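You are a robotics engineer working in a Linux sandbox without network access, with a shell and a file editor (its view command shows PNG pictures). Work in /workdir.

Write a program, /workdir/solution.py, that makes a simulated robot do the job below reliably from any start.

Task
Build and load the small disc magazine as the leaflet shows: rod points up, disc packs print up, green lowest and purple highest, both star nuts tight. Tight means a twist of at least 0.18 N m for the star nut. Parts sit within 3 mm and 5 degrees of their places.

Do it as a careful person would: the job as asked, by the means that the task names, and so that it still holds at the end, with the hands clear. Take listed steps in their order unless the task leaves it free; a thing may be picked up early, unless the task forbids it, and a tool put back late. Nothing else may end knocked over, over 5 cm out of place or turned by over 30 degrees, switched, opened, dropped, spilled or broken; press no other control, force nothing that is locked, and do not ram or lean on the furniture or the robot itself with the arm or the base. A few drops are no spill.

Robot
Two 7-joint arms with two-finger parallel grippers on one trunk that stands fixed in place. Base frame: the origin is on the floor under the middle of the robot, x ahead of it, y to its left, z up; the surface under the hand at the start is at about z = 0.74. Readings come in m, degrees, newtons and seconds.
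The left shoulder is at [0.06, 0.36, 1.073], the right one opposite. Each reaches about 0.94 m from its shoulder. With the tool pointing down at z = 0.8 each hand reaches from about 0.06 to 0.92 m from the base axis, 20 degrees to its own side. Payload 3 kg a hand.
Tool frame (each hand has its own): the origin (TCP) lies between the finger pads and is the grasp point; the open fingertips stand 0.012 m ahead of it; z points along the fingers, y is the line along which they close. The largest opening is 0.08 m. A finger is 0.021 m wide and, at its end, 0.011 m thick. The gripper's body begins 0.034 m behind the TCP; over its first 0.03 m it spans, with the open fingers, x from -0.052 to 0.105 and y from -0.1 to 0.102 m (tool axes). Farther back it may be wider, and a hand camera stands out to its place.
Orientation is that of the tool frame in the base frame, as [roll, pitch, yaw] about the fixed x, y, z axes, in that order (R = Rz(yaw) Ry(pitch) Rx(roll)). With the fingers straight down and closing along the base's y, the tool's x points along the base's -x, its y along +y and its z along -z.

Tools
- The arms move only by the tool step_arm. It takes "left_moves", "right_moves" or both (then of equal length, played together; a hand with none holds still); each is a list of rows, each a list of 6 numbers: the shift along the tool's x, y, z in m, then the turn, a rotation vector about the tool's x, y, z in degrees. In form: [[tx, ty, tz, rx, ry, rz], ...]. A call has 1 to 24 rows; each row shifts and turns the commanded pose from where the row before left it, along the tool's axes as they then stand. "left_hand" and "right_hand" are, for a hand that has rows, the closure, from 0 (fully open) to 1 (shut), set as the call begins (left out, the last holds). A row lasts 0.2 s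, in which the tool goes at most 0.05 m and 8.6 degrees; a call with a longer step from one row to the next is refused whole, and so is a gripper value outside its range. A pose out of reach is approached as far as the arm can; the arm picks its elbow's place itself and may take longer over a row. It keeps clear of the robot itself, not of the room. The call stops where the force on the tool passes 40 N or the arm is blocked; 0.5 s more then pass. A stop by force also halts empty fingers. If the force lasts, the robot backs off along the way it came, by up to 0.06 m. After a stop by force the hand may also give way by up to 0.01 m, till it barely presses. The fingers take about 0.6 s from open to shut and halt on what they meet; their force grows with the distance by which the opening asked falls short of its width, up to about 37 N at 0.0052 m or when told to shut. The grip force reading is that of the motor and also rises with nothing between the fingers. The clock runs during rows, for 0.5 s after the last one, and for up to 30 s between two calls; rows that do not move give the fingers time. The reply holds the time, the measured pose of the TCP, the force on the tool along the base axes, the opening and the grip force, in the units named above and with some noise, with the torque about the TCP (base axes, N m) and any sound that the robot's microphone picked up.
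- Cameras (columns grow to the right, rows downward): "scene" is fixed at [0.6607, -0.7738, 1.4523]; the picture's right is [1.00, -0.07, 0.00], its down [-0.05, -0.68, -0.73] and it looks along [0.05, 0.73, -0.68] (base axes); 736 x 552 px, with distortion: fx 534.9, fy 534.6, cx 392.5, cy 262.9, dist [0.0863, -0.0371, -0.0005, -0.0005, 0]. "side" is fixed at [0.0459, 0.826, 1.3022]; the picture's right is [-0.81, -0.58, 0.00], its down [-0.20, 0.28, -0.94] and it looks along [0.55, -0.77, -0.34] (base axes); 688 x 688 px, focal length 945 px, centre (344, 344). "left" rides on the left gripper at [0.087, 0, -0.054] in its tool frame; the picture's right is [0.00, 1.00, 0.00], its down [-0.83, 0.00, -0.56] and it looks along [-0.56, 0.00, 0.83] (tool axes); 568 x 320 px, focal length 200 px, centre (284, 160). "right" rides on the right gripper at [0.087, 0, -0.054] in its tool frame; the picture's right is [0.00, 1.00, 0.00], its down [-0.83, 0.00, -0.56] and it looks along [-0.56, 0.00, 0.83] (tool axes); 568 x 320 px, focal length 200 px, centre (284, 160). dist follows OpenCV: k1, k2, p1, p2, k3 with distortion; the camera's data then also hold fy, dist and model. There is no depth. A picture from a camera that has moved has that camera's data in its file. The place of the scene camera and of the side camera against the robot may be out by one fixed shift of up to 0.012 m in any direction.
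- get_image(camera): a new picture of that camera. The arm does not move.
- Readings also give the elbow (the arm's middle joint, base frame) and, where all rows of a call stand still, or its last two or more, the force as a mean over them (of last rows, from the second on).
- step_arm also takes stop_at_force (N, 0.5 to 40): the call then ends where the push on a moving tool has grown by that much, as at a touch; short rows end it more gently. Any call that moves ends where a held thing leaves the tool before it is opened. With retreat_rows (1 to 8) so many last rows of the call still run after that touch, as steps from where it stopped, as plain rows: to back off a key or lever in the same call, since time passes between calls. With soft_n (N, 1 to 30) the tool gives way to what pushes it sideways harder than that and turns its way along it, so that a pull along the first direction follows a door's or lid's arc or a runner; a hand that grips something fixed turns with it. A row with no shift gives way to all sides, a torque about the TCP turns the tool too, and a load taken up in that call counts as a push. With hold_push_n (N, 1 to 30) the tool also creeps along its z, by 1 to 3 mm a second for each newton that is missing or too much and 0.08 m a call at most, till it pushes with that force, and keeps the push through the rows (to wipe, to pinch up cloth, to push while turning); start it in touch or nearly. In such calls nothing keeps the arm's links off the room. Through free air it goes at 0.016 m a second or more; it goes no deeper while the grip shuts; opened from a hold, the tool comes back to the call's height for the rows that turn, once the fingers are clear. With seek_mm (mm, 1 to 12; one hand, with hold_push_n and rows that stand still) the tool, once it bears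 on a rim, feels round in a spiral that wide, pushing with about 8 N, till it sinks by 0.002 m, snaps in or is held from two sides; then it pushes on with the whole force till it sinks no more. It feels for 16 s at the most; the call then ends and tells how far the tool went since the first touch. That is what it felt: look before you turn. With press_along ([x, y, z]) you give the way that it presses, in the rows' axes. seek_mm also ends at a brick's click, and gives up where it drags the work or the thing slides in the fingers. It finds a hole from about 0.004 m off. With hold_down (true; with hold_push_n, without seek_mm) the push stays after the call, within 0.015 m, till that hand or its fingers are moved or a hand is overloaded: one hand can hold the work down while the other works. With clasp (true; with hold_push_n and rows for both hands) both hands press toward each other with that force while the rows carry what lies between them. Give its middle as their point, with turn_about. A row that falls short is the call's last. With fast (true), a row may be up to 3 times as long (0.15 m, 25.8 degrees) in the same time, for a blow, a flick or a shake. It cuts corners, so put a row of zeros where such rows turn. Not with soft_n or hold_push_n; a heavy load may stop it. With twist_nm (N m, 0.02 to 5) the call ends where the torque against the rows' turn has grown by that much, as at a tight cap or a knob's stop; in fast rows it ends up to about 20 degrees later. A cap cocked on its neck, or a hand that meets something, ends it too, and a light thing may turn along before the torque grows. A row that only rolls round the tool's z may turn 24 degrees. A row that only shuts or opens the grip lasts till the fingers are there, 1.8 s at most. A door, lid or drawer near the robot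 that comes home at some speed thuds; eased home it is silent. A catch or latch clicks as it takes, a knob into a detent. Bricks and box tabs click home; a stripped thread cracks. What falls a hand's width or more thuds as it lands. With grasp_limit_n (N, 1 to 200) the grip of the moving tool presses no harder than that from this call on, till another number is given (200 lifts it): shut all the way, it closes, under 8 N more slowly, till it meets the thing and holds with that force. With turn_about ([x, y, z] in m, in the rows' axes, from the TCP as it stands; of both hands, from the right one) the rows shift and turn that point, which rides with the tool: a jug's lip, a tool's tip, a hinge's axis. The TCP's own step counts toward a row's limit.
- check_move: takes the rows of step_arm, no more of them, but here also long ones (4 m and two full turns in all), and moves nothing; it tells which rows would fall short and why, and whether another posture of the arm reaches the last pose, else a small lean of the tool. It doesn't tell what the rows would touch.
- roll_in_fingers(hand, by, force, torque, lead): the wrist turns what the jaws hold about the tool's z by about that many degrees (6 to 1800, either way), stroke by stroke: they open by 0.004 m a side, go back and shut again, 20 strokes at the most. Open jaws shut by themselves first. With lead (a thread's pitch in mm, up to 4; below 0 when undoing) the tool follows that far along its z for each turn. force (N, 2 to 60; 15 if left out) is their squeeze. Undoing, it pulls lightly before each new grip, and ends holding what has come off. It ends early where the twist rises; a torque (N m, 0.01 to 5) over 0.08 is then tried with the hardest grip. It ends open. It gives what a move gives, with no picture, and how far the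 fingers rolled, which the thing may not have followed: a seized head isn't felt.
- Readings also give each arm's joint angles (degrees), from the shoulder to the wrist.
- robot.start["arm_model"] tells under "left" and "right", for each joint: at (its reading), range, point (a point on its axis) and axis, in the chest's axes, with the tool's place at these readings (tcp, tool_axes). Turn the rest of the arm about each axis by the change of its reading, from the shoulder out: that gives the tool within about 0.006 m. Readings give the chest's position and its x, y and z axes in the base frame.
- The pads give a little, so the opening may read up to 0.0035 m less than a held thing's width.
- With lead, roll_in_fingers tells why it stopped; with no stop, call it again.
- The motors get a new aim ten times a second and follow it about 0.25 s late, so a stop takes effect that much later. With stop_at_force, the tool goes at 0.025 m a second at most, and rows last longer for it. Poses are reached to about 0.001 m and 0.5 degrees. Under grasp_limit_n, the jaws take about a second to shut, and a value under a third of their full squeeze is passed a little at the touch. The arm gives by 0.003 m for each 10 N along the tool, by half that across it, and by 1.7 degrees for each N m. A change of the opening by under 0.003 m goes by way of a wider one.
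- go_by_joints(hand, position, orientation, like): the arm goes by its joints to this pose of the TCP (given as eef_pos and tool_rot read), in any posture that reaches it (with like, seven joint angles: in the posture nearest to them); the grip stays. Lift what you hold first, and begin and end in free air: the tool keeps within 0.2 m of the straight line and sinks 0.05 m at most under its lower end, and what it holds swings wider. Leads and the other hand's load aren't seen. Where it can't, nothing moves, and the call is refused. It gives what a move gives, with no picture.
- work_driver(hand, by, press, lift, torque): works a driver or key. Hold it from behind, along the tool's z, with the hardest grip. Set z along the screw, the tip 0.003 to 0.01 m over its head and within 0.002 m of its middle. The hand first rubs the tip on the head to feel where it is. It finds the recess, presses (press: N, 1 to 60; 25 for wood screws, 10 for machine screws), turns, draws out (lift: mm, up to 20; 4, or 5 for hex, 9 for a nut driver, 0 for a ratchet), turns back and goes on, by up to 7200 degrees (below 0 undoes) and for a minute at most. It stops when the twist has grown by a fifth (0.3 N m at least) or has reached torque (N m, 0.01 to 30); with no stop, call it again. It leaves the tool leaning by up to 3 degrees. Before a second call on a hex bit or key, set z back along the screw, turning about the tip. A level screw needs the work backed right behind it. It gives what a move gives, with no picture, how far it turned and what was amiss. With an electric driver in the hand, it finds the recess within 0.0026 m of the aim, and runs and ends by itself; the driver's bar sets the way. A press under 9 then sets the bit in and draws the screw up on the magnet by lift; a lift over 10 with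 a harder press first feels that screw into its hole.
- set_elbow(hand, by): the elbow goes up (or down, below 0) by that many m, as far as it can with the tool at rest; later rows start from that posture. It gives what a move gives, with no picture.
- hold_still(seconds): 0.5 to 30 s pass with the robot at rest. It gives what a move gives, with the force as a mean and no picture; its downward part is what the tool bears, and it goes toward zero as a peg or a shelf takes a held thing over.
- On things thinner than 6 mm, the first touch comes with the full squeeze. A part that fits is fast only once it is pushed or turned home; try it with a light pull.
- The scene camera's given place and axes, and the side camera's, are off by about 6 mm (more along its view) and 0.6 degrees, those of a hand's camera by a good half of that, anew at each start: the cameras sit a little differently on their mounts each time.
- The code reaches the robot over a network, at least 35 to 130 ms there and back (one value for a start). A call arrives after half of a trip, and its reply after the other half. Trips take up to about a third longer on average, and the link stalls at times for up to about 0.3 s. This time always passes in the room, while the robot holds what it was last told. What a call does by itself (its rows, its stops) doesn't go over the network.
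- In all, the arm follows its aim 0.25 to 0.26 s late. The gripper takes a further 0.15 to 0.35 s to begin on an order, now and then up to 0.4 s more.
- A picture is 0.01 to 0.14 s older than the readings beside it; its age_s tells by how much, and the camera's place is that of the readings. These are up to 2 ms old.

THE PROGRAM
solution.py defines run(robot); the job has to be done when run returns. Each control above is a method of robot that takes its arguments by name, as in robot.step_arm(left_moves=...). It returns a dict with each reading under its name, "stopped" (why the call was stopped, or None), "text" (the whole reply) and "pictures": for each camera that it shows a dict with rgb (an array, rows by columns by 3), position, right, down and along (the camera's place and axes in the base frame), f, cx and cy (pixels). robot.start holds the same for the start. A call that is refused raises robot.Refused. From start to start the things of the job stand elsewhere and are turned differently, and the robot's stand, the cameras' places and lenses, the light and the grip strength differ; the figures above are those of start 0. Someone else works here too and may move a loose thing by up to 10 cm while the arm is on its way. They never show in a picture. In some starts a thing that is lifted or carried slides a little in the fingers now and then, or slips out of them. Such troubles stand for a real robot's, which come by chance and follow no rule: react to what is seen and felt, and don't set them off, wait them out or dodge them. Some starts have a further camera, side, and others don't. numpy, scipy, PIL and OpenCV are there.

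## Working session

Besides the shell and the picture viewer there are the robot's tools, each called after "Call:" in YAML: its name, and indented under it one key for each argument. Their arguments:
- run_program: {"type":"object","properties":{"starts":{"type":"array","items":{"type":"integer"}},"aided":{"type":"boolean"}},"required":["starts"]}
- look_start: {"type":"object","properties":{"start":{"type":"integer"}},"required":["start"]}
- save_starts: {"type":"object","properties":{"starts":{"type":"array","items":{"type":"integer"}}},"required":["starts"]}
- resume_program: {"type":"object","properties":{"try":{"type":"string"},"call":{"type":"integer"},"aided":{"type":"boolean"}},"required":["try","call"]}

Start 0 reads:
time: 0.0
left_eef_pos: [0.5563, 0.1699, 1.04]
left_tool_rot: [-180.0, 0.0, -180.0]
left_contact_force: [-0.5, 0.3, 0.2]
left_torque: [-0.02, -0.03, 0.01]
left_width: 0.0802
left_grasp_force: 0.2
left_joint angles: [16.1, -0.9, 4.8, 124.4, 0.1, 56.5, 20.9]
left_elbow: [0.1324, 0.3315, 1.3882]
right_eef_pos: [0.5777, -0.2317, 1.1144]
right_tool_rot: [180.0, 0.0, 180.0]
right_contact_force: [0.4, -0.2, 0.2]
right_torque: [-0.03, 0.01, -0.01]
right_width: 0.0803
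right_grasp_force: 0.1
right_joint angles: [8.7, -4.1, 5.1, 116.9, 0.4, 67.2, 13.6]
right_elbow: [0.1155, -0.3422, 1.395]
chest position: [-0.0001, 0.0, 1.073]
chest axes: [[1.0, -0.0004, 0.0], [0.0004, 1.0, 0.0], [0.0, 0.0, 1.0]]
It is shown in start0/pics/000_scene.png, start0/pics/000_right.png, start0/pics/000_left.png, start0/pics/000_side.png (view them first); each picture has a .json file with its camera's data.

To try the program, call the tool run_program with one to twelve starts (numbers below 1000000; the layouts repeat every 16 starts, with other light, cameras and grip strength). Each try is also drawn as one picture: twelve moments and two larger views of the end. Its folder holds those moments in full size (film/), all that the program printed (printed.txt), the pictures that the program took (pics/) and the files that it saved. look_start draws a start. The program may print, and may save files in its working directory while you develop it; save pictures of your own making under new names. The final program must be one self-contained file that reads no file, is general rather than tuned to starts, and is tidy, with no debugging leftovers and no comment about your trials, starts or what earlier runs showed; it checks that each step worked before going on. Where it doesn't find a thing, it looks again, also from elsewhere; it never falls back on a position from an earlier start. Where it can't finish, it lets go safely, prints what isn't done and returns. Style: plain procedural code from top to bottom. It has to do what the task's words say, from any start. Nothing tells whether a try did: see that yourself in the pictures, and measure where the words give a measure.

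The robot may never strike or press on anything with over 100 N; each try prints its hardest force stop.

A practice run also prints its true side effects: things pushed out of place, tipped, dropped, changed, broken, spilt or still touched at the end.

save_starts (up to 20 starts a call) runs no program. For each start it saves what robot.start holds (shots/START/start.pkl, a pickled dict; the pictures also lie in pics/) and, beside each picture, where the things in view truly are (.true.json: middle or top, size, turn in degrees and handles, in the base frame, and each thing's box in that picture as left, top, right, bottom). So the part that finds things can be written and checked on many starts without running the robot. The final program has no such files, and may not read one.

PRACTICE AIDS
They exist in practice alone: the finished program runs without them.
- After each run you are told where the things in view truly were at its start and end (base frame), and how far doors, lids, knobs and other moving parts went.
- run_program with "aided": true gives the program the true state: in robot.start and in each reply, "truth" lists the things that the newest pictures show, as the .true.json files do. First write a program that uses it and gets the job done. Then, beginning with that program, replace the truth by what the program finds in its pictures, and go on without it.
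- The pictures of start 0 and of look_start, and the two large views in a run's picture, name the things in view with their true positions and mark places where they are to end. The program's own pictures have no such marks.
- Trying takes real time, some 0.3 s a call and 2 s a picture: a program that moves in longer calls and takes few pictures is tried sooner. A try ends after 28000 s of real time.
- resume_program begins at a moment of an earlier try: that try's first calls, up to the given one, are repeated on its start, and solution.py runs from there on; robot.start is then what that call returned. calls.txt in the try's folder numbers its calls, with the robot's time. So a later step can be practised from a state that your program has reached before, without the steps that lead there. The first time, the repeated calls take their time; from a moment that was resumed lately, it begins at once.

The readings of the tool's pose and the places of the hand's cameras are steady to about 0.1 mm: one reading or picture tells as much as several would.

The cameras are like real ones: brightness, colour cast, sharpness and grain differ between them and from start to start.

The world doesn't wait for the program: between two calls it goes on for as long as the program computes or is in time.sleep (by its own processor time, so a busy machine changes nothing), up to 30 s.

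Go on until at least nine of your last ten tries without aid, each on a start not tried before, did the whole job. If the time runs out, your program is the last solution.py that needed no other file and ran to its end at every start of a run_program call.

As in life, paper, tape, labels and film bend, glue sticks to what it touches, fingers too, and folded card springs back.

```bash
cd /workdir; ls -laR . | head -50; nproc; free -g; python3 -c "import numpy, scipy, cv2, PIL; print(numpy.__version__, scipy.__version__, cv2.__version__, PIL.__version__)"; python3 --version
```

```text
.:
total 16
drwxr-xr-x  4 agent agent 4096 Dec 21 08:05 .
drwxr-xr-x 22 root  root  4096 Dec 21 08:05 ..
drwxr-xr-x  2 agent agent 4096 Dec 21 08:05 pics
drwxr-xr-x  3 agent agent 4096 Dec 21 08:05 start0

./pics:
total 8
drwxr-xr-x 2 agent agent 4096 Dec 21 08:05 .
drwxr-xr-x 4 agent agent 4096 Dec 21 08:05 ..

./start0:
total 12
drwxr-xr-x 3 agent agent 4096 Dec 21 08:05 .
drwxr-xr-x 4 agent agent 4096 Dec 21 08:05 ..
drwxr-xr-x 2 agent agent 4096 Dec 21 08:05 pics

./start0/pics:
total 1700
drwxr-xr-x 2 agent agent   4096 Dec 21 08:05 .
drwxr-xr-x 3 agent agent   4096 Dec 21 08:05 ..
-rw-r--r-- 1 agent agent    195 Jan  1  1970 000_left.json
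-rw-r--r-- 1 agent agent 240114 Jan  1  1970 000_left.png
-rw-r--r-- 1 agent agent    195 Jan  1  1970 000_right.json
-rw-r--r-- 1 agent agent 224425 Jan  1  1970 000_right.png
-rw-r--r-- 1 agent agent    278 Jan  1  1970 000_scene.json
-rw-r--r-- 1 agent agent 520740 Jan  1  1970 000_scene.png
-rw-r--r-- 1 agent agent    196 Jan  1  1970 000_side.json
-rw-r--r-- 1 agent agent 724696 Jan  1  1970 000_side.png
2
               total        used        free      shared  buff/cache   available
Mem:               3           0           3           0           0           3
Swap:              0           0           0
2.3.5 1.16.1 4.12.0 12.3.0
Python 3.13.15
```

View /workdir/start0/pics/000_scene.png

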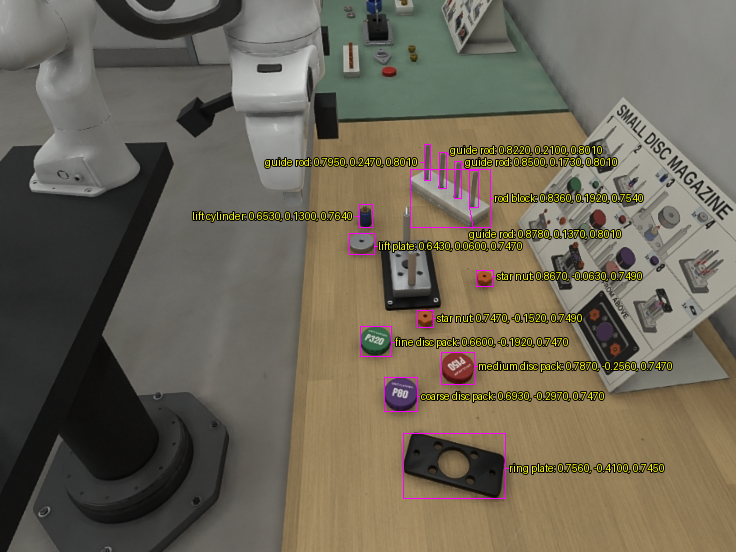

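View /workdir/start0/pics/000_right.png

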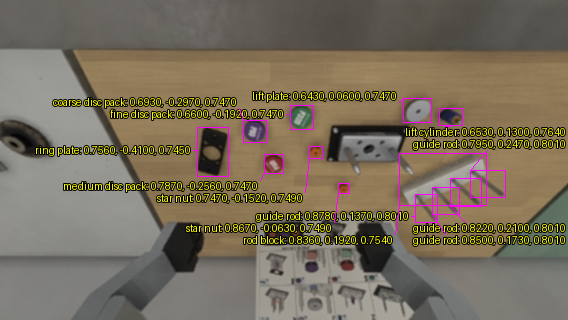

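View /workdir/start0/pics/000_left.png

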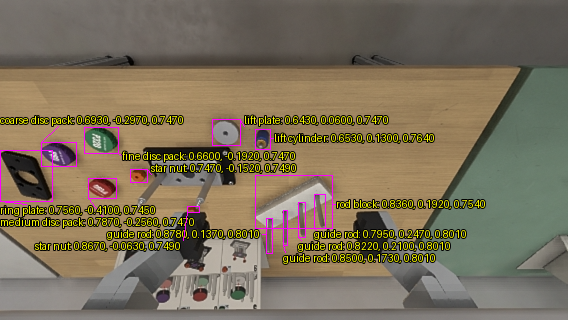

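View /workdir/start0/pics/000_side.png

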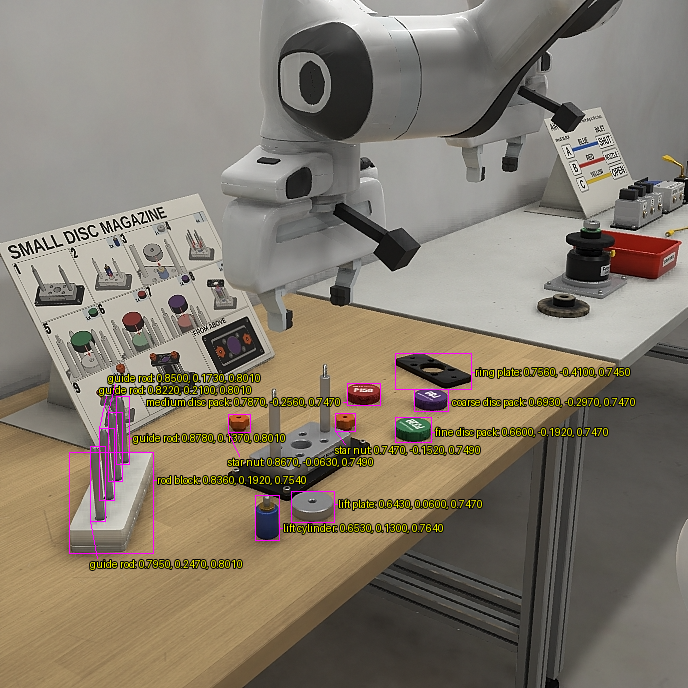

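Call:
save_starts:
  starts: [0,1,2,3,4,5,6,7,8,9,10,11,12,13,14,15]

```text
shots/0: start.pkl, pics/000_scene.true.json, pics/000_right.true.json, pics/000_left.true.json, pics/000_side.true.json
shots/1: start.pkl, pics/000_scene.true.json, pics/000_right.true.json, pics/000_left.true.json, pics/000_side.true.json
shots/2: start.pkl, pics/000_scene.true.json, pics/000_right.true.json, pics/000_left.true.json, pics/000_side.true.json
shots/3: start.pkl, pics/000_scene.true.json, pics/000_right.true.json, pics/000_left.true.json, pics/000_side.true.json
shots/4: start.pkl, pics/000_scene.true.json, pics/000_right.true.json, pics/000_left.true.json, pics/000_side.true.json
shots/5: start.pkl, pics/000_scene.true.json, pics/000_right.true.json, pics/000_left.true.json, pics/000_side.true.json
shots/6: start.pkl, pics/000_scene.true.json, pics/000_right.true.json, pics/000_left.true.json, pics/000_side.true.json
shots/7: start.pkl, pics/000_scene.true.json, pics/000_right.true.json, pics/000_left.true.json, pics/000_side.true.json
shots/8: start.pkl, pics/000_scene.true.json, pics/000_right.true.json, pics/000_left.true.json, pics/000_side.true.json
shots/9: start.pkl, pics/000_scene.true.json, pics/000_right.true.json, pics/000_left.true.json, pics/000_side.true.json
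shots/10: start.pkl, pics/000_scene.true.json, pics/000_right.true.json, pics/000_left.true.json, pics/000_side.true.json
shots/11: start.pkl, pics/000_scene.true.json, pics/000_right.true.json, pics/000_left.true.json, pics/000_side.true.json
shots/12: start.pkl, pics/000_scene.true.json, pics/000_right.true.json, pics/000_left.true.json, pics/000_side.true.json
shots/13: start.pkl, pics/000_scene.true.json, pics/000_right.true.json, pics/000_left.true.json, pics/000_side.true.json
shots/14: start.pkl, pics/000_scene.true.json, pics/000_right.true.json, pics/000_left.true.json, pics/000_side.true.json
shots/15: start.pkl, pics/000_scene.true.json, pics/000_right.true.json, pics/000_left.true.json, pics/000_side.true.json
```

```bash
cd /workdir; cat start0/pics/*.json; ls -R shots | head -40
```

```text
{"position": [0.4699, 0.1698, 1.0931], "right": [0.0003, 1.0, 0.0004], "down": [0.8271, -0.0005, 0.5622], "along": [0.5622, 0.0002, -0.8271], "f": 199.6, "cx": 284.0, "cy": 160.0, "age_s": 0.098}{"position": [0.4912, -0.2312, 1.168], "right": [0.0002, 1.0, 0.0007], "down": [0.8271, -0.0006, 0.5621], "along": [0.5621, 0.0005, -0.8271], "f": 199.6, "cx": 284.0, "cy": 160.0, "age_s": 0.081}{"position": [0.6607, -0.7738, 1.4523], "right": [0.9975, -0.0702, 0.0], "down": [-0.048, -0.6822, -0.7296], "along": [0.0512, 0.7278, -0.6839], "f": 534.9, "cx": 392.5, "cy": 262.9, "fy": 534.6, "dist": [0.0863, -0.0371, -0.0005, -0.0005, 0], "model": "radial", "age_s": 0.089}{"position": [0.0459, 0.826, 1.3022], "right": [-0.8135, -0.5816, 0.0], "down": [-0.1978, 0.2766, -0.9404], "along": [0.547, -0.765, -0.3401], "f": 945.1, "cx": 344.0, "cy": 344.0, "age_s": 0.087}shots:
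0
1
10
11
12
13
14
15
2
3
4
5
6
7
8
9

shots/0:
pics
start.pkl

shots/0/pics:
000_left.json
000_left.png
000_left.true.json
000_right.json
000_right.png
000_right.true.json
000_scene.json
000_scene.png
000_scene.true.json
000_side.json
000_side.png
000_side.true.json

shots/1:
pics
start.pkl
```

```bash
cd /workdir; cat shots/0/pics/000_scene.true.json; echo; python3 -c "
import pickle
d=pickle.load(open('shots/0/start.pkl','rb'))
for k,v in d.items():
    if k=='pictures':
        for c,p in v.items(): print(c,{a:(b if a!='rgb' else b.shape) for a,b in p.items()})
    else: print(k,repr(v))
"
```

```text
{"time_s": 0.0, "things": [{"name": "lift cylinder", "centre": [0.653, 0.13, 0.764], "size": [0.026, 0.026, 0.049], "yaw": 120.0, "tilt": 0, "foot_top_z": [0.74, 0.789], "box": [359, 204, 372, 227]}, {"name": "lift plate", "centre": [0.643, 0.06, 0.747], "size": [0.05, 0.05, 0.014], "yaw": -76.0, "tilt": 0, "foot_top_z": [0.74, 0.754], "box": [349, 233, 374, 254]}, {"name": "guide rod", "centre": [0.795, 0.247, 0.801], "size": [0.01, 0.01, 0.106], "yaw": -53.0, "tilt": 0, "foot_top_z": [0.748, 0.854], "box": [424, 144, 430, 180]}, {"name": "guide rod", "centre": [0.822, 0.21, 0.801], "size": [0.01, 0.01, 0.106], "yaw": -53.0, "tilt": 0, "foot_top_z": [0.748, 0.854], "box": [439, 152, 446, 188]}, {"name": "guide rod", "centre": [0.85, 0.173, 0.801], "size": [0.01, 0.01, 0.106], "yaw": -53.0, "tilt": 0, "foot_top_z": [0.748, 0.854], "box": [454, 161, 461, 198]}, {"name": "guide rod", "centre": [0.878, 0.137, 0.801], "size": [0.01, 0.01, 0.106], "yaw": -53.0, "tilt": 0, "foot_top_z": [0.748, 0.854], "box": [469, 170, 478, 207]}, {"name": "fine disc pack", "centre": [0.66, -0.192, 0.747], "size": [0.05, 0.05, 0.015], "yaw": -25.0, "tilt": 0, "foot_top_z": [0.74, 0.755], "box":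 [360, 326, 391, 356]}, {"name": "medium disc pack", "centre": [0.787, -0.256, 0.747], "size": [0.05, 0.05, 0.015], "yaw": -148.0, "tilt": 0, "foot_top_z": [0.74, 0.755], "box": [441, 352, 474, 384]}, {"name": "coarse disc pack", "centre": [0.693, -0.297, 0.747], "size": [0.05, 0.05, 0.015], "yaw": -18.0, "tilt": 0, "foot_top_z": [0.74, 0.755], "box": [384, 377, 417, 411]}, {"name": "ring plate", "centre": [0.756, -0.41, 0.745], "size": [0.132, 0.058, 0.01], "yaw": 160.0, "tilt": 0, "foot_top_z": [0.74, 0.75], "box": [403, 433, 505, 498]}, {"name": "star nut", "centre": [0.747, -0.152, 0.749], "size": [0.03, 0.03, 0.018], "yaw": -12.0, "tilt": 0, "foot_top_z": [0.74, 0.758], "box": [417, 310, 433, 327]}, {"name": "star nut", "centre": [0.867, -0.063, 0.749], "size": [0.03, 0.03, 0.018], "yaw": -118.0, "tilt": 0, "foot_top_z": [0.74, 0.758], "box": [476, 270, 493, 286]}, {"name": "rod block", "centre": [0.836, 0.192, 0.754], "size": [0.19, 0.06, 0.028], "yaw": -53.0, "tilt": 0, "foot_top_z": [0.74, 0.768], "box": [410, 169, 490, 227]}]}
stopped None
text 'time: 0.0\nleft_eef_pos: [0.5563, 0.1699, 1.04]\nleft_tool_rot: [-180.0, 0.0, -180.0]\nleft_contact_force: [-0.5, 0.3, 0.2]\nleft_torque: [-0.02, -0.03, 0.01]\nleft_width: 0.0802\nleft_grasp_force: 0.2\nleft_joint angles: [16.1, -0.9, 4.8, 124.4, 0.1, 56.5, 20.9]\nleft_elbow: [0.1324, 0.3315, 1.3882]\nright_eef_pos: [0.5777, -0.2317, 1.1144]\nright_tool_rot: [180.0, 0.0, 180.0]\nright_contact_force: [0.4, -0.2, 0.2]\nright_torque: [-0.03, 0.01, -0.01]\nright_width: 0.0803\nright_grasp_force: 0.1\nright_joint angles: [8.7, -4.1, 5.1, 116.9, 0.4, 67.2, 13.6]\nright_elbow: [0.1155, -0.3422, 1.395]\nchest position: [-0.0001, 0.0, 1.073]\nchest axes: [[1.0, -0.0004, 0.0], [0.0004, 1.0, 0.0], [0.0, 0.0, 1.0]]'
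time 0.0
left_eef_pos [0.5563, 0.1699, 1.04]
left_tool_rot [-180.0, 0.0, -180.0]
left_contact_force [-0.5, 0.3, 0.2]
left_torque [-0.02, -0.03, 0.01]
left_width 0.0802
left_grasp_force 0.2
left_joint angles [16.1, -0.9, 4.8, 124.4, 0.1, 56.5, 20.9]
left_elbow [0.1324, 0.3315, 1.3882]
right_eef_pos [0.5777, -0.2317, 1.1144]
right_tool_rot [180.0, 0.0, 180.0]
right_contact_force [0.4, -0.2, 0.2]
right_torque [-0.03, 0.01, -0.01]
right_width 0.0803
right_grasp_force 0.1
right_joint angles [8.7, -4.1, 5.1, 116.9, 0.4, 67.2, 13.6]
right_elbow [0.1155, -0.3422, 1.395]
chest position [-0.0001, 0.0, 1.073]
chest axes [[1.0, -0.0004, 0.0], [0.0004, 1.0, 0.0], [0.0, 0.0, 1.0]]
scene {'position': array([ 0.6607, -0.7738,  1.4523]), 'right': array([ 0.9975, -0.0702,  0.    ]), 'down': array([-0.048 , -0.6822, -0.7296]), 'along': array([ 0.0512,  0.7278, -0.6839]), 'f': 534.9, 'cx': 392.5, 'cy': 262.9, 'fy': 534.6, 'dist': array([ 0.0863, -0.0371, -0.0005, -0.0005,  0.    ]), 'model': 'radial', 'age_s': 0.089, 'rgb': (552, 736, 3)}
right {'position': array([ 0.4912, -0.2312,  1.168 ]), 'right': array([2.e-04, 1.e+00, 7.e-04]), 'down': array([ 8.271e-01, -6.000e-04,  5.621e-01]), 'along': array([ 5.621e-01,  5.000e-04, -8.271e-01]), 'f': 199.6, 'cx': 284.0, 'cy': 160.0, 'age_s': 0.081, 'rgb': (320, 568, 3)}
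left {'position': array([0.4699, 0.1698, 1.0931]), 'right': array([3.e-04, 1.e+00, 4.e-04]), 'down': array([ 8.271e-01, -5.000e-04,  5.622e-01]), 'along': array([ 5.622e-01,  2.000e-04, -8.271e-01]), 'f': 199.6, 'cx': 284.0, 'cy': 160.0, 'age_s': 0.098, 'rgb': (320, 568, 3)}
side {'position': array([0.0459, 0.826 , 1.3022]), 'right': array([-0.8135, -0.5816,  0.    ]), 'down': array([-0.1978,  0.2766, -0.9404]), 'along': array([ 0.547 , -0.765 , -0.3401]), 'f': 945.1, 'cx': 344.0, 'cy': 344.0, 'age_s': 0.087, 'rgb': (688, 688, 3)}
arm_model {'left': {'at': [16.09, -0.91, 4.83, 124.4, 0.09, 56.51, 20.85], 'range': [[-164.0, 164.0], [-99.0, 99.0], [-164.0, 164.0], [6.0, 174.0], [-164.0, 164.0], [-33.0, 179.0], [-209.0, 119.0]], 'point': [[0.06, 0.36, 0.0], [0.06, 0.36, 0.0], [0.0552, 0.3614, 0.316], [0.1322, 0.3319, 0.3173], [0.4739, 0.2015, 0.1742], [0.4739, 0.2015, 0.1742], [0.5561, 0.1701, 0.0672]], 'axis': [[0.0, 0.0, -1.0], [0.2772, 0.9608, 0.0], [0.0153, -0.0044, -0.9999], [0.3572, 0.934, 0.0013], [-0.7793, 0.2972, 0.5518], [0.3564, 0.9343, 0.0001], [-0.0001, 0.0, 1.0]], 'slides': [False, False, False, False, False, False, False], 'tcp': [0.5562, 0.1701, -0.0328], 'tool_axes': [[-1.0, 0.0004, -0.0001], [0.0004, 1.0, 0.0], [0.0001, 0.0, -1.0]]}, 'right': {'at': [8.66, -4.14, 5.14, 116.91, 0.4, 67.21, 13.65], 'range': [[-164.0, 164.0], [-99.0, 99.0], [-164.0, 164.0], [6.0, 174.0], [-164.0, 164.0], [-33.0, 179.0], [-209.0, 119.0]], 'point': [[0.06, -0.36, 0.0], [0.06, -0.36, 0.0], [0.0375, -0.3634, 0.3152], [0.1174, -0.3438, 0.3211], [0.4923, -0.2523, 0.2484], [0.4923, -0.2523, 0.2484], [0.5779, -0.2315, 0.1414]], 'axis': [[0.0, 0.0, 1.0], [-0.1506, 0.9886, 0.0], [-0.0713, -0.0109, 0.9974], [-0.2383, 0.9712, -0.0065], [0.896, 0.2173, -0.3873], [-0.2357, 0.9718, 0.0], [0.0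, 0.0, -1.0]], 'slides': [False, False, False, False, False, False, False], 'tcp': [0.5778, -0.2315, 0.0414], 'tool_axes': [[-1.0, 0.0003, 0.0], [0.0003, 1.0, 0.0], [0.0, 0.0, -1.0]]}}
```

```bash
cd /workdir; mkdir -p v; python3 -c "
from PIL import Image
im=Image.open('shots/0/pics/000_side.png').crop((0,180,300,460)).resize((1200,1120),Image.LANCZOS); im.save('v/leaf_side.png')
ims=[Image.open(f'shots/{i}/pics/000_scene.png') for i in range(16)]
print([i.size for i in ims])
for k in range(2):
    W=Image.new('RGB',(1920,1440//3*3))
    for j in range(8):
        W.paste(ims[k*8+j].resize((640,480)),((j%3)*640,(j//3)*480))
    W.save(f'v/scenes{k}.png')
"
```

```text
[(736, 552), (736, 552), (736, 552), (736, 552), (736, 552), (736, 552), (736, 552), (736, 552), (736, 552), (736, 552), (736, 552), (736, 552), (736, 552), (736, 552), (736, 552), (736, 552)]
```

View /workdir/v/leaf_side.png

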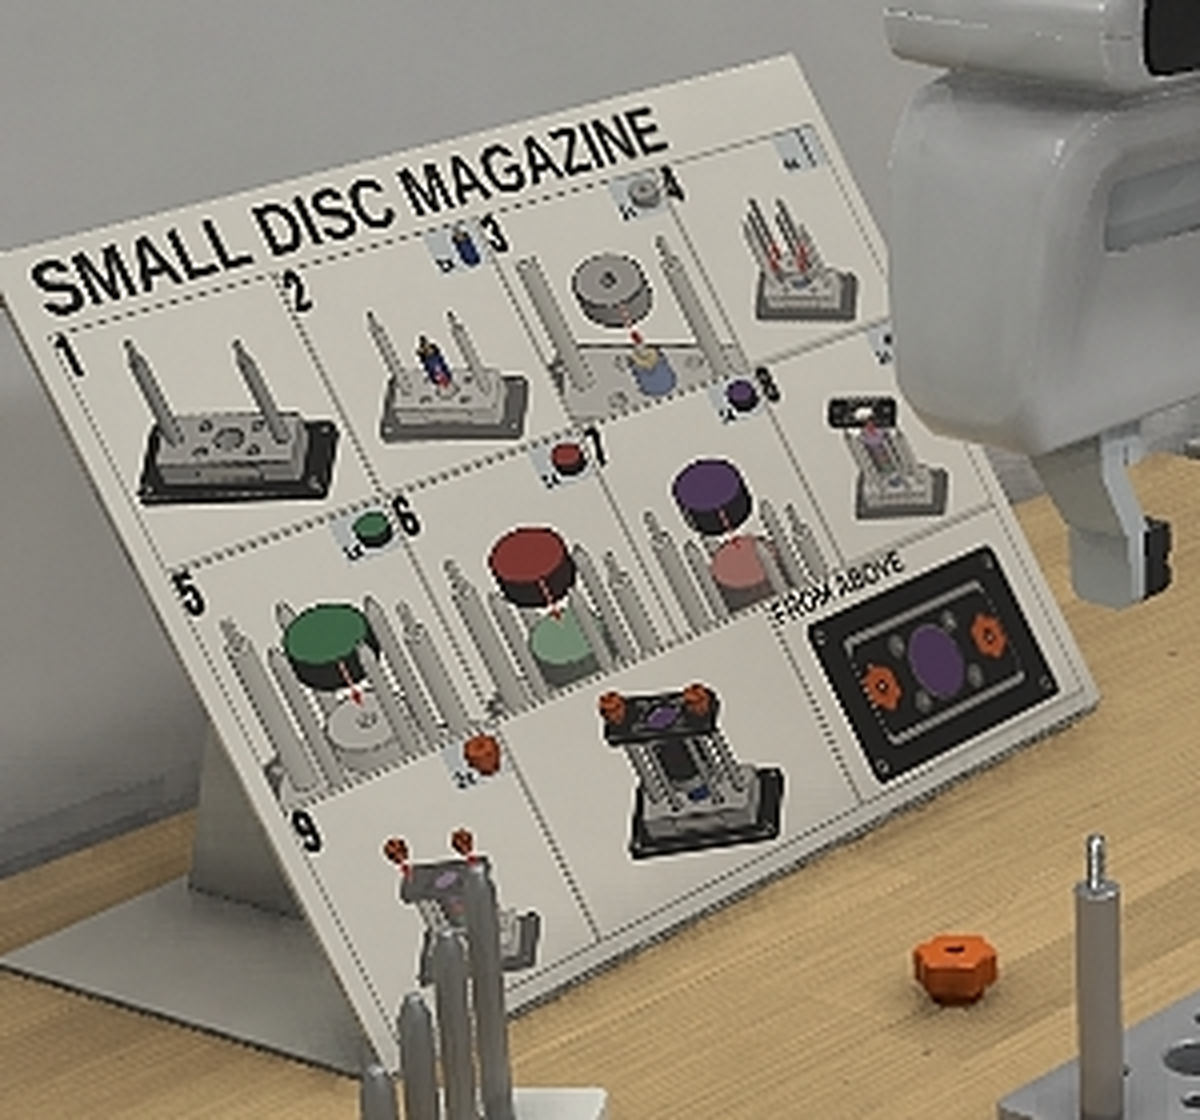

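View /workdir/v/scenes0.png

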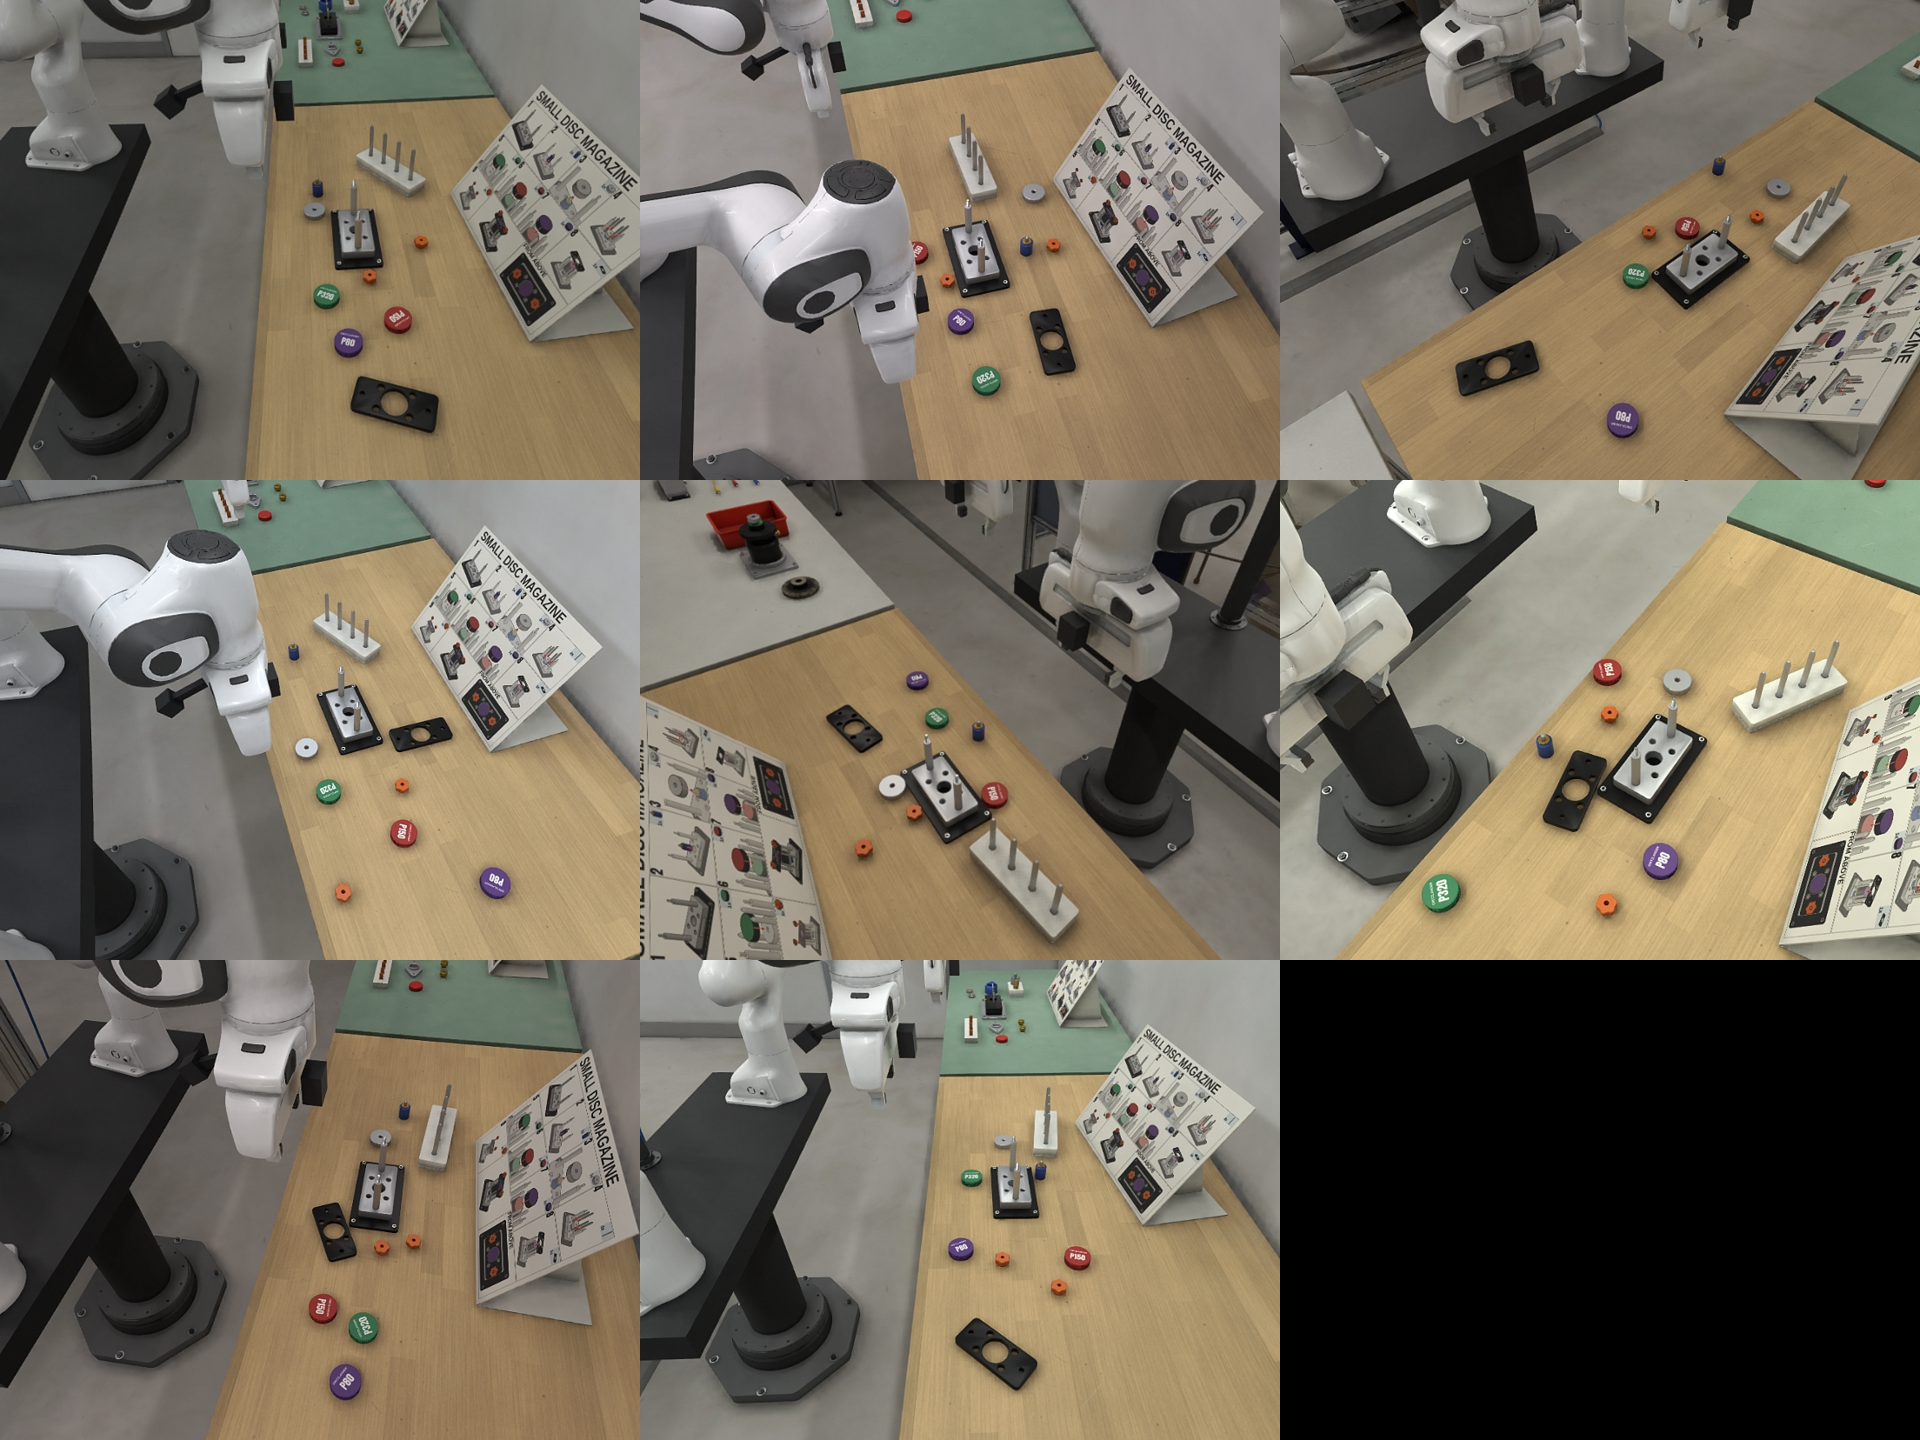

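View /workdir/v/scenes1.png

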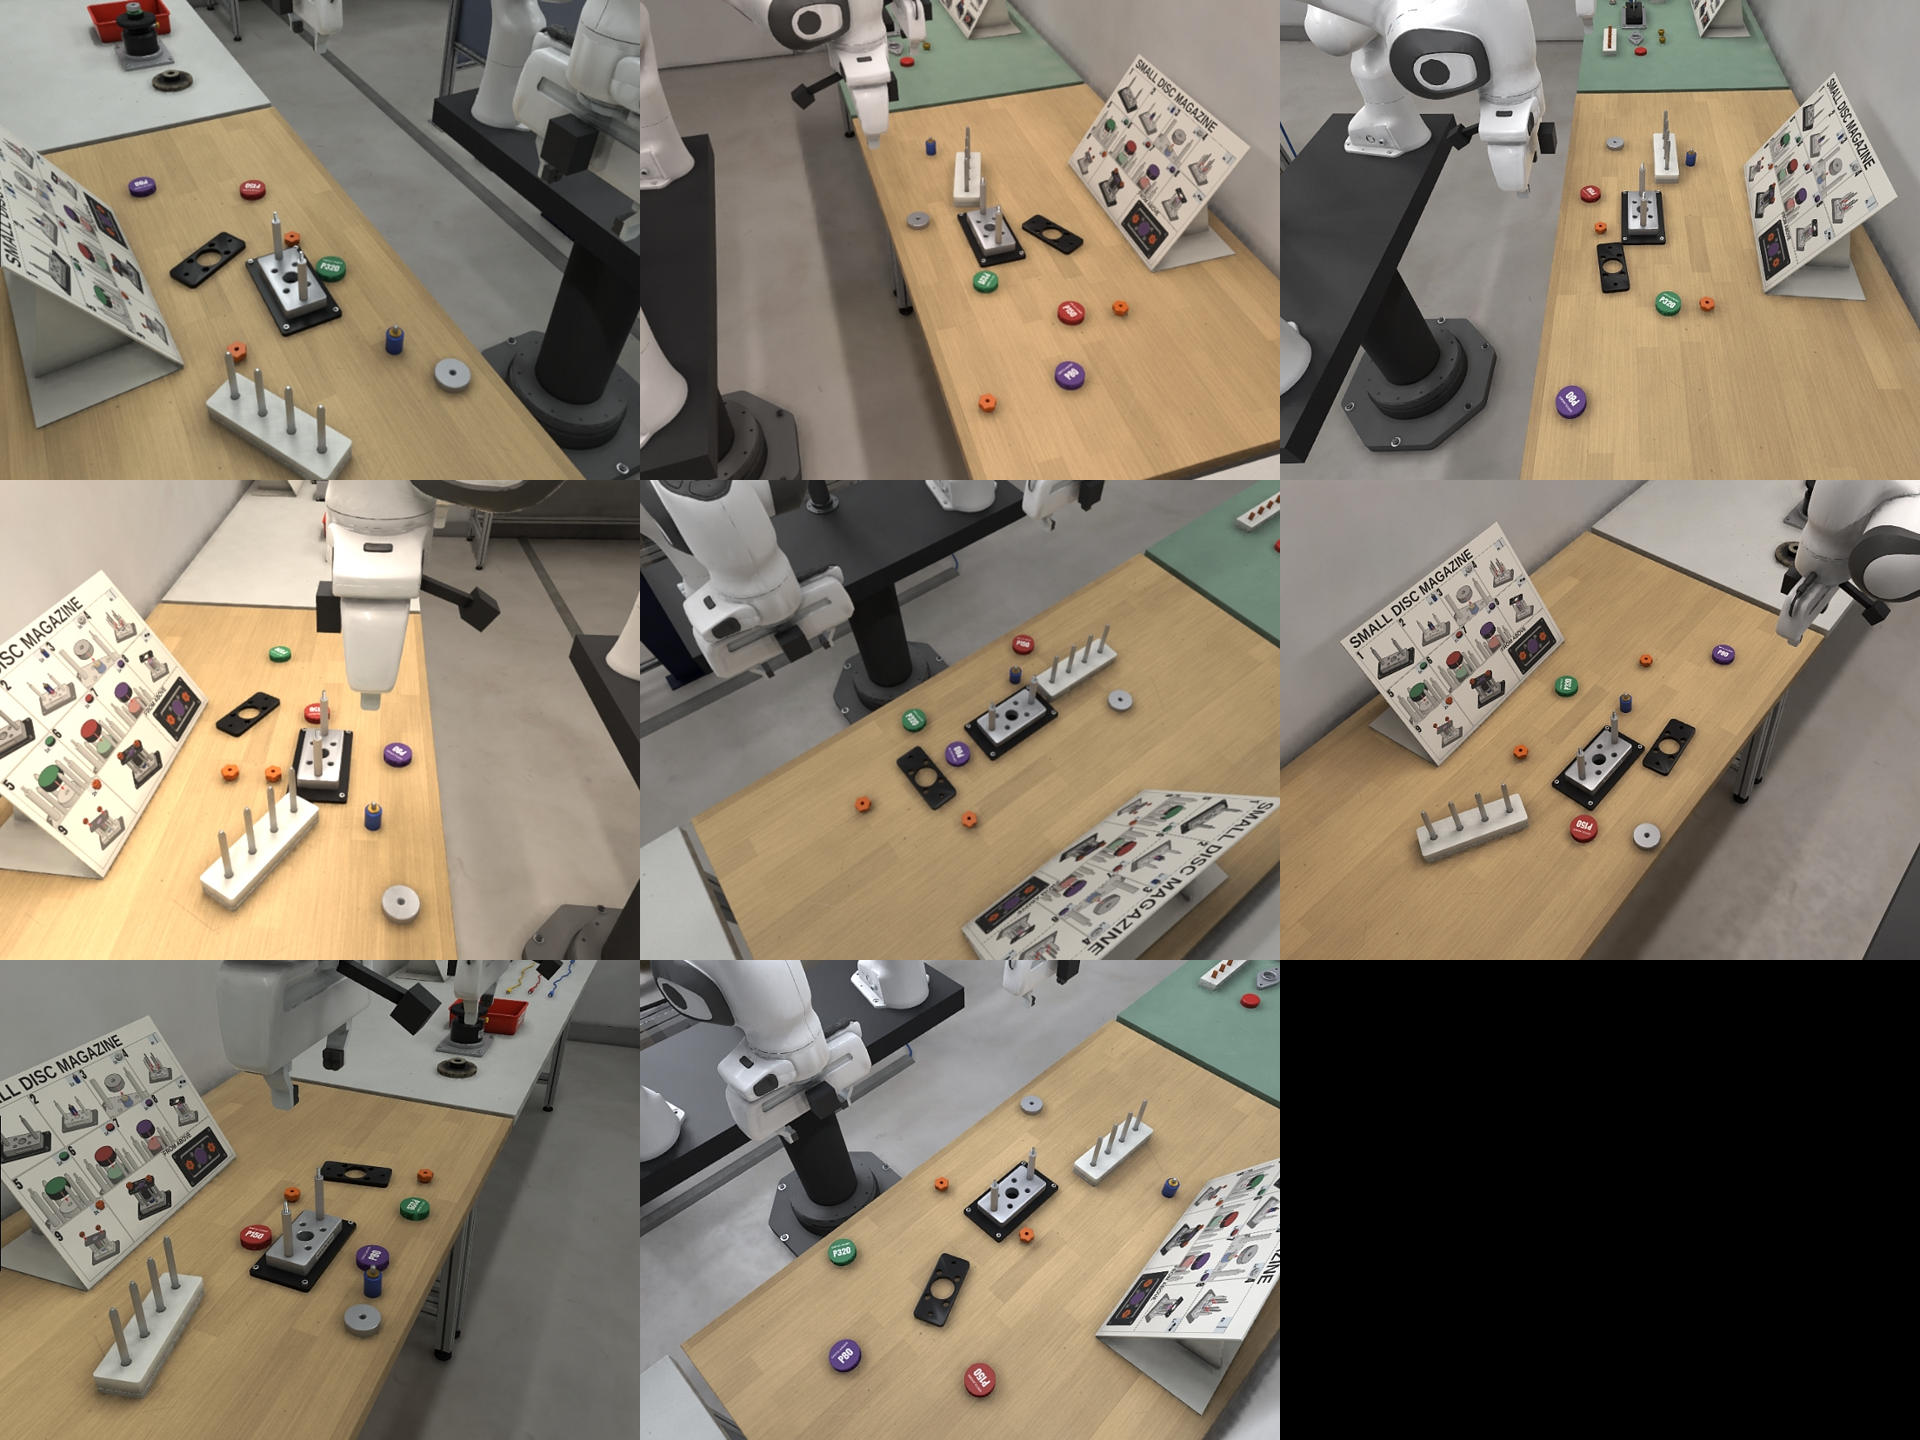

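```bash
cd /workdir; cat > tab.py <<'E'
import json,glob,pickle,numpy as np
for s in range(16):
    th={}
    for f in glob.glob(f'shots/{s}/pics/*.true.json'):
        for t in json.load(open(f))['things']:
            th[(t['name'],tuple(t['centre']))]=t
    d=pickle.load(open(f'shots/{s}/start.pkl','rb'))
    print('--',s,list(d['pictures']), d['left_eef_pos'],d['right_eef_pos'],d['chest position'],d['pictures']['left']['f'],d['pictures']['left']['rgb'].shape, d['left_tool_rot'],d['right_tool_rot'])
    print('   ', '; '.join(f"{k[0].replace(' disc pack','')} {k[1][0]:.3f},{k[1][1]:.3f}"+(f" y{t['yaw']:.0f}" if k[0] in('ring plate','rod block') else '')+(f" z{t['foot_top_z']}" if k[0]=='ring plate' else '')+(f" TILT{t['tilt']}" if t['tilt'] else '') for k,t in sorted(th.items()) if k[0]!='guide rod'))
E
python3 tab.py
```

```text
-- 0 ['scene', 'right', 'left', 'side'] [0.5563, 0.1699, 1.04] [0.5777, -0.2317, 1.1144] [-0.0001, 0.0, 1.073] 199.6 (320, 568, 3) [-180.0, 0.0, -180.0] [180.0, 0.0, 180.0]
    coarse 0.693,-0.297; fine 0.660,-0.192; lift cylinder 0.653,0.130; lift plate 0.643,0.060; medium 0.787,-0.256; ring plate 0.756,-0.410 y160 z[0.74, 0.75]; rod block 0.836,0.192 y-53; star nut 0.747,-0.152; star nut 0.867,-0.063
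-- 1 ['scene', 'right', 'left', 'side'] [0.498, 0.3191, 1.101] [0.5344, -0.1601, 1.0729] [-0.0, 0.0001, 1.073] 199.6 (320, 568, 3) [-180.0, 0.0, 180.0] [180.0, 0.0, -180.0]
    coarse 0.665,0.026; fine 0.680,-0.105; lift cylinder 0.836,0.159; lift plate 0.899,0.305; medium 0.615,0.209; ring plate 0.819,-0.057 y86 z[0.74, 0.75]; star nut 0.661,0.121; star nut 0.893,0.152
-- 2 ['scene', 'right', 'left', 'side'] [0.5403, 0.2293, 1.0991] [0.5532, -0.1739, 1.138] [-0.0, -0.0, 1.0731] 199.6 (320, 568, 3) [180.0, 0.0, 180.0] [-180.0, 0.0, 179.9]
    coarse 0.861,-0.240; fine 0.667,-0.045; lift cylinder 0.564,0.291; lift plate 0.689,0.350; medium 0.644,0.115; ring plate 0.657,-0.346 y-109 z[0.74, 0.75]; rod block 0.804,0.313 y-84; star nut 0.603,0.044; star nut 0.716,0.248
-- 3 ['scene', 'right', 'left', 'side'] [0.5989, 0.2967, 1.114] [0.506, -0.2028, 1.0503] [-0.0001, -0.0, 1.073] 199.6 (320, 568, 3) [-180.0, 0.0, 180.0] [-180.0, 0.0, -180.0]
    coarse 0.849,-0.463; fine 0.628,-0.198; lift cylinder 0.666,0.201; lift plate 0.615,-0.084; medium 0.735,-0.328; ring plate 0.864,-0.126 y-2 z[0.74, 0.75]; rod block 0.810,0.215 y-64; star nut 0.590,-0.396; star nut 0.772,-0.235
-- 4 ['scene', 'right', 'left', 'side'] [0.5459, 0.1881, 1.0761] [0.4677, -0.232, 1.0879] [0.0, 0.0, 1.0729] 199.6 (320, 568, 3) [-180.0, 0.0, 180.0] [-180.0, 0.0, 180.0]
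    coarse 0.627,-0.232; fine 0.648,-0.104; lift cylinder 0.599,-0.017; lift plate 0.805,0.005; medium 0.654,0.125; ring plate 0.806,-0.177 y101 z[0.74, 0.75]; rod block 0.712,0.286 y-82; star nut 0.797,0.079; star nut 0.900,0.094
-- 5 ['scene', 'right', 'left', 'side'] [0.6132, 0.2828, 1.0845] [0.5716, -0.2585, 1.1331] [-0.0001, 0.0, 1.073] 199.6 (320, 568, 3) [180.0, 0.0, 180.0] [180.0, 0.0, 180.0]
    coarse 0.823,-0.063; fine 0.592,-0.268; lift cylinder 0.569,0.000; lift plate 0.676,0.235; medium 0.562,0.188; ring plate 0.652,-0.033 y103 z[0.74, 0.75]; rod block 0.851,0.306 y-120; star nut 0.618,0.111; star nut 0.795,-0.158
-- 6 ['scene', 'right', 'left', 'side'] [0.6304, 0.2599, 1.1307] [0.6178, -0.2657, 1.1406] [-0.0, -0.0, 1.073] 199.6 (320, 568, 3) [180.0, 0.0, -180.0] [180.0, 0.0, -180.0]
    coarse 0.722,-0.422; fine 0.738,-0.330; lift cylinder 0.764,0.231; lift plate 0.717,0.138; medium 0.664,-0.306; ring plate 0.654,-0.138 y-64 z[0.74, 0.75]; rod block 0.847,0.157 y-97; star nut 0.752,-0.166; star nut 0.811,-0.142
-- 7 ['scene', 'right', 'left', 'side'] [0.5613, 0.1629, 1.0876] [0.5089, -0.3285, 1.1165] [-0.0001, -0.0, 1.073] 199.6 (320, 568, 3) [-180.0, 0.0, -180.0] [180.0, 0.0, -180.0]
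    coarse 0.612,-0.314; fine 0.634,-0.084; lift cylinder 0.798,-0.074; lift plate 0.718,0.069; medium 0.839,-0.342; ring plate 0.671,-0.539 y139 z[0.74, 0.75]; rod block 0.831,0.100 y-97; star nut 0.693,-0.346; star nut 0.791,-0.415
-- 8 ['scene', 'right', 'left', 'side'] [0.5706, 0.3339, 1.1188] [0.5811, -0.2829, 1.0487] [0.0, 0.0, 1.0728] 199.6 (320, 568, 3) [180.0, 0.0, 180.0] [-180.0, 0.0, -180.0]
    coarse 0.887,-0.413; fine 0.655,-0.040; lift cylinder 0.641,0.148; lift plate 0.594,0.229; medium 0.697,-0.312; ring plate 0.830,-0.155 y30 z[0.74, 0.75]; star nut 0.685,-0.136; star nut 0.852,0.063
-- 9 ['scene', 'right', 'left', 'side'] [0.6534, 0.2215, 1.0462] [0.4908, -0.2049, 1.0939] [0.0003, 0.0, 1.0731] 199.6 (320, 568, 3) [180.0, 0.0, -180.0] [180.0, 0.0, -180.0]
    coarse 0.740,-0.529; fine 0.675,-0.268; lift cylinder 0.693,0.234; lift plate 0.594,-0.036; medium 0.801,-0.396; ring plate 0.858,-0.166 y118 z[0.74, 0.75]; rod block 0.742,0.078 y-108; star nut 0.589,-0.543; star nut 0.892,-0.414
-- 10 ['scene', 'right', 'left', 'side'] [0.618, 0.2493, 1.1121] [0.5316, -0.1771, 1.0316] [0.0, -0.0001, 1.0729] 199.6 (320, 568, 3) [180.0, 0.0, 180.0] [-180.0, 0.0, -180.0]
    coarse 0.598,-0.433; fine 0.773,-0.236; lift cylinder 0.865,0.229; lift plate 0.663,0.319; medium 0.603,0.100; ring plate 0.662,-0.137 y97 z[0.74, 0.75]; rod block 0.798,0.242 y-91; star nut 0.633,-0.025; star nut 0.848,-0.241
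-- 11 ['scene', 'right', 'left', 'side'] [0.6505, 0.2561, 1.0928] [0.5569, -0.2103, 1.1091] [0.0001, -0.0, 1.0731] 199.6 (320, 568, 3) [180.0, 0.0, 179.9] [-180.0, 0.0, 180.0]
    coarse 0.598,-0.009; fine 0.862,-0.334; lift cylinder 0.638,0.148; lift plate 0.599,0.285; medium 0.753,-0.118; ring plate 0.886,-0.111 y61 z[0.74, 0.75]; rod block 0.793,0.212 y-120; star nut 0.807,0.060; star nut 0.880,0.062
-- 12 ['scene', 'right', 'left', 'side'] [0.586, 0.2034, 1.0514] [0.5838, -0.337, 1.0504] [0.0001, -0.0002, 1.073] 199.6 (320, 568, 3) [-180.0, 0.0, 180.0] [180.0, 0.0, -180.0]
    coarse 0.726,-0.166; fine 0.607,-0.192; lift cylinder 0.650,0.045; lift plate 0.833,0.182; medium 0.588,0.120; ring plate 0.728,-0.244 y-179 z[0.74, 0.75]; rod block 0.718,0.161 y-91; star nut 0.706,-0.368; star nut 0.850,-0.229
-- 13 ['scene', 'right', 'left', 'side'] [0.4818, 0.6993, 1.0615] [0.4774, -0.2751, 1.0826] [0.0, -0.0001, 1.0727] 199.6 (320, 568, 3) [-180.0, 0.0, 180.0] [-180.0, 0.0, 180.0]
    coarse 0.686,-0.434; fine 0.913,-0.154; lift cylinder 0.776,-0.183; lift plate 0.565,0.045; medium 0.667,0.098; ring plate 0.644,-0.151 y-84 z[0.74, 0.75]; star nut 0.815,-0.315; star nut 0.874,0.038; vane block 0.635,0.940
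-- 14 ['scene', 'right', 'left', 'side'] [0.5903, 0.2446, 1.1404] [0.563, -0.271, 1.0629] [-0.0, 0.0001, 1.073] 199.6 (320, 568, 3) [-180.0, 0.0, 180.0] [-180.0, 0.0, 180.0]
    coarse 0.622,0.006; fine 0.608,-0.149; lift cylinder 0.596,0.069; lift plate 0.585,0.133; medium 0.813,0.032; ring plate 0.748,-0.217 y10 z[0.74, 0.75]; star nut 0.624,-0.254; star nut 0.818,-0.099
-- 15 ['scene', 'right', 'left', 'side'] [0.5866, 0.2963, 1.0429] [0.5515, -0.1817, 1.0474] [-0.0001, 0.0003, 1.073] 199.6 (320, 568, 3) [180.0, 0.0, 179.9] [-180.0, 0.0, 180.0]
    coarse 0.745,-0.353; fine 0.586,-0.240; lift cylinder 0.942,0.304; lift plate 0.589,0.289; medium 0.932,-0.226; ring plate 0.772,-0.159 y-67 z[0.74, 0.75]; rod block 0.802,0.307 y-92; star nut 0.606,-0.006; star nut 0.809,0.025
```

Call:
look_start:
  start: 13

```text
time: 0.0
left_eef_pos: [0.4818, 0.6993, 1.0615]
left_tool_rot: [-180.0, 0.0, 180.0]
left_contact_force: [0.8, 1.1, -0.6]
left_torque: [0.03, -0.01, 0.02]
left_width: 0.08
left_grasp_force: 0.0
left_joint angles: [-40.1, -0.5, 1.2, 120.6, 0.0, 59.9, -38.9]
left_elbow: [0.1212, 0.4097, 1.3881]
right_eef_pos: [0.4774, -0.2751, 1.0826]
right_tool_rot: [-180.0, 0.0, 180.0]
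right_contact_force: [0.2, -0.1, 0.3]
right_torque: [-0.01, 0.01, 0.0]
right_width: 0.0797
right_grasp_force: 0.1
right_joint angles: [5.5, -21.7, 5.6, 139.6, 2.3, 62.0, 9.6]
right_elbow: [0.0186, -0.3575, 1.3964]
chest position: [0.0, -0.0001, 1.0727]
chest axes: [[1.0, -0.0004, 0.0], [0.0004, 1.0, 0.0], [0.0, 0.0, 1.0]]
pictures: runs/002_start13/pics/000_scene.png, runs/002_start13/pics/000_right.png, runs/002_start13/pics/000_left.png, runs/002_start13/pics/000_side.png
```

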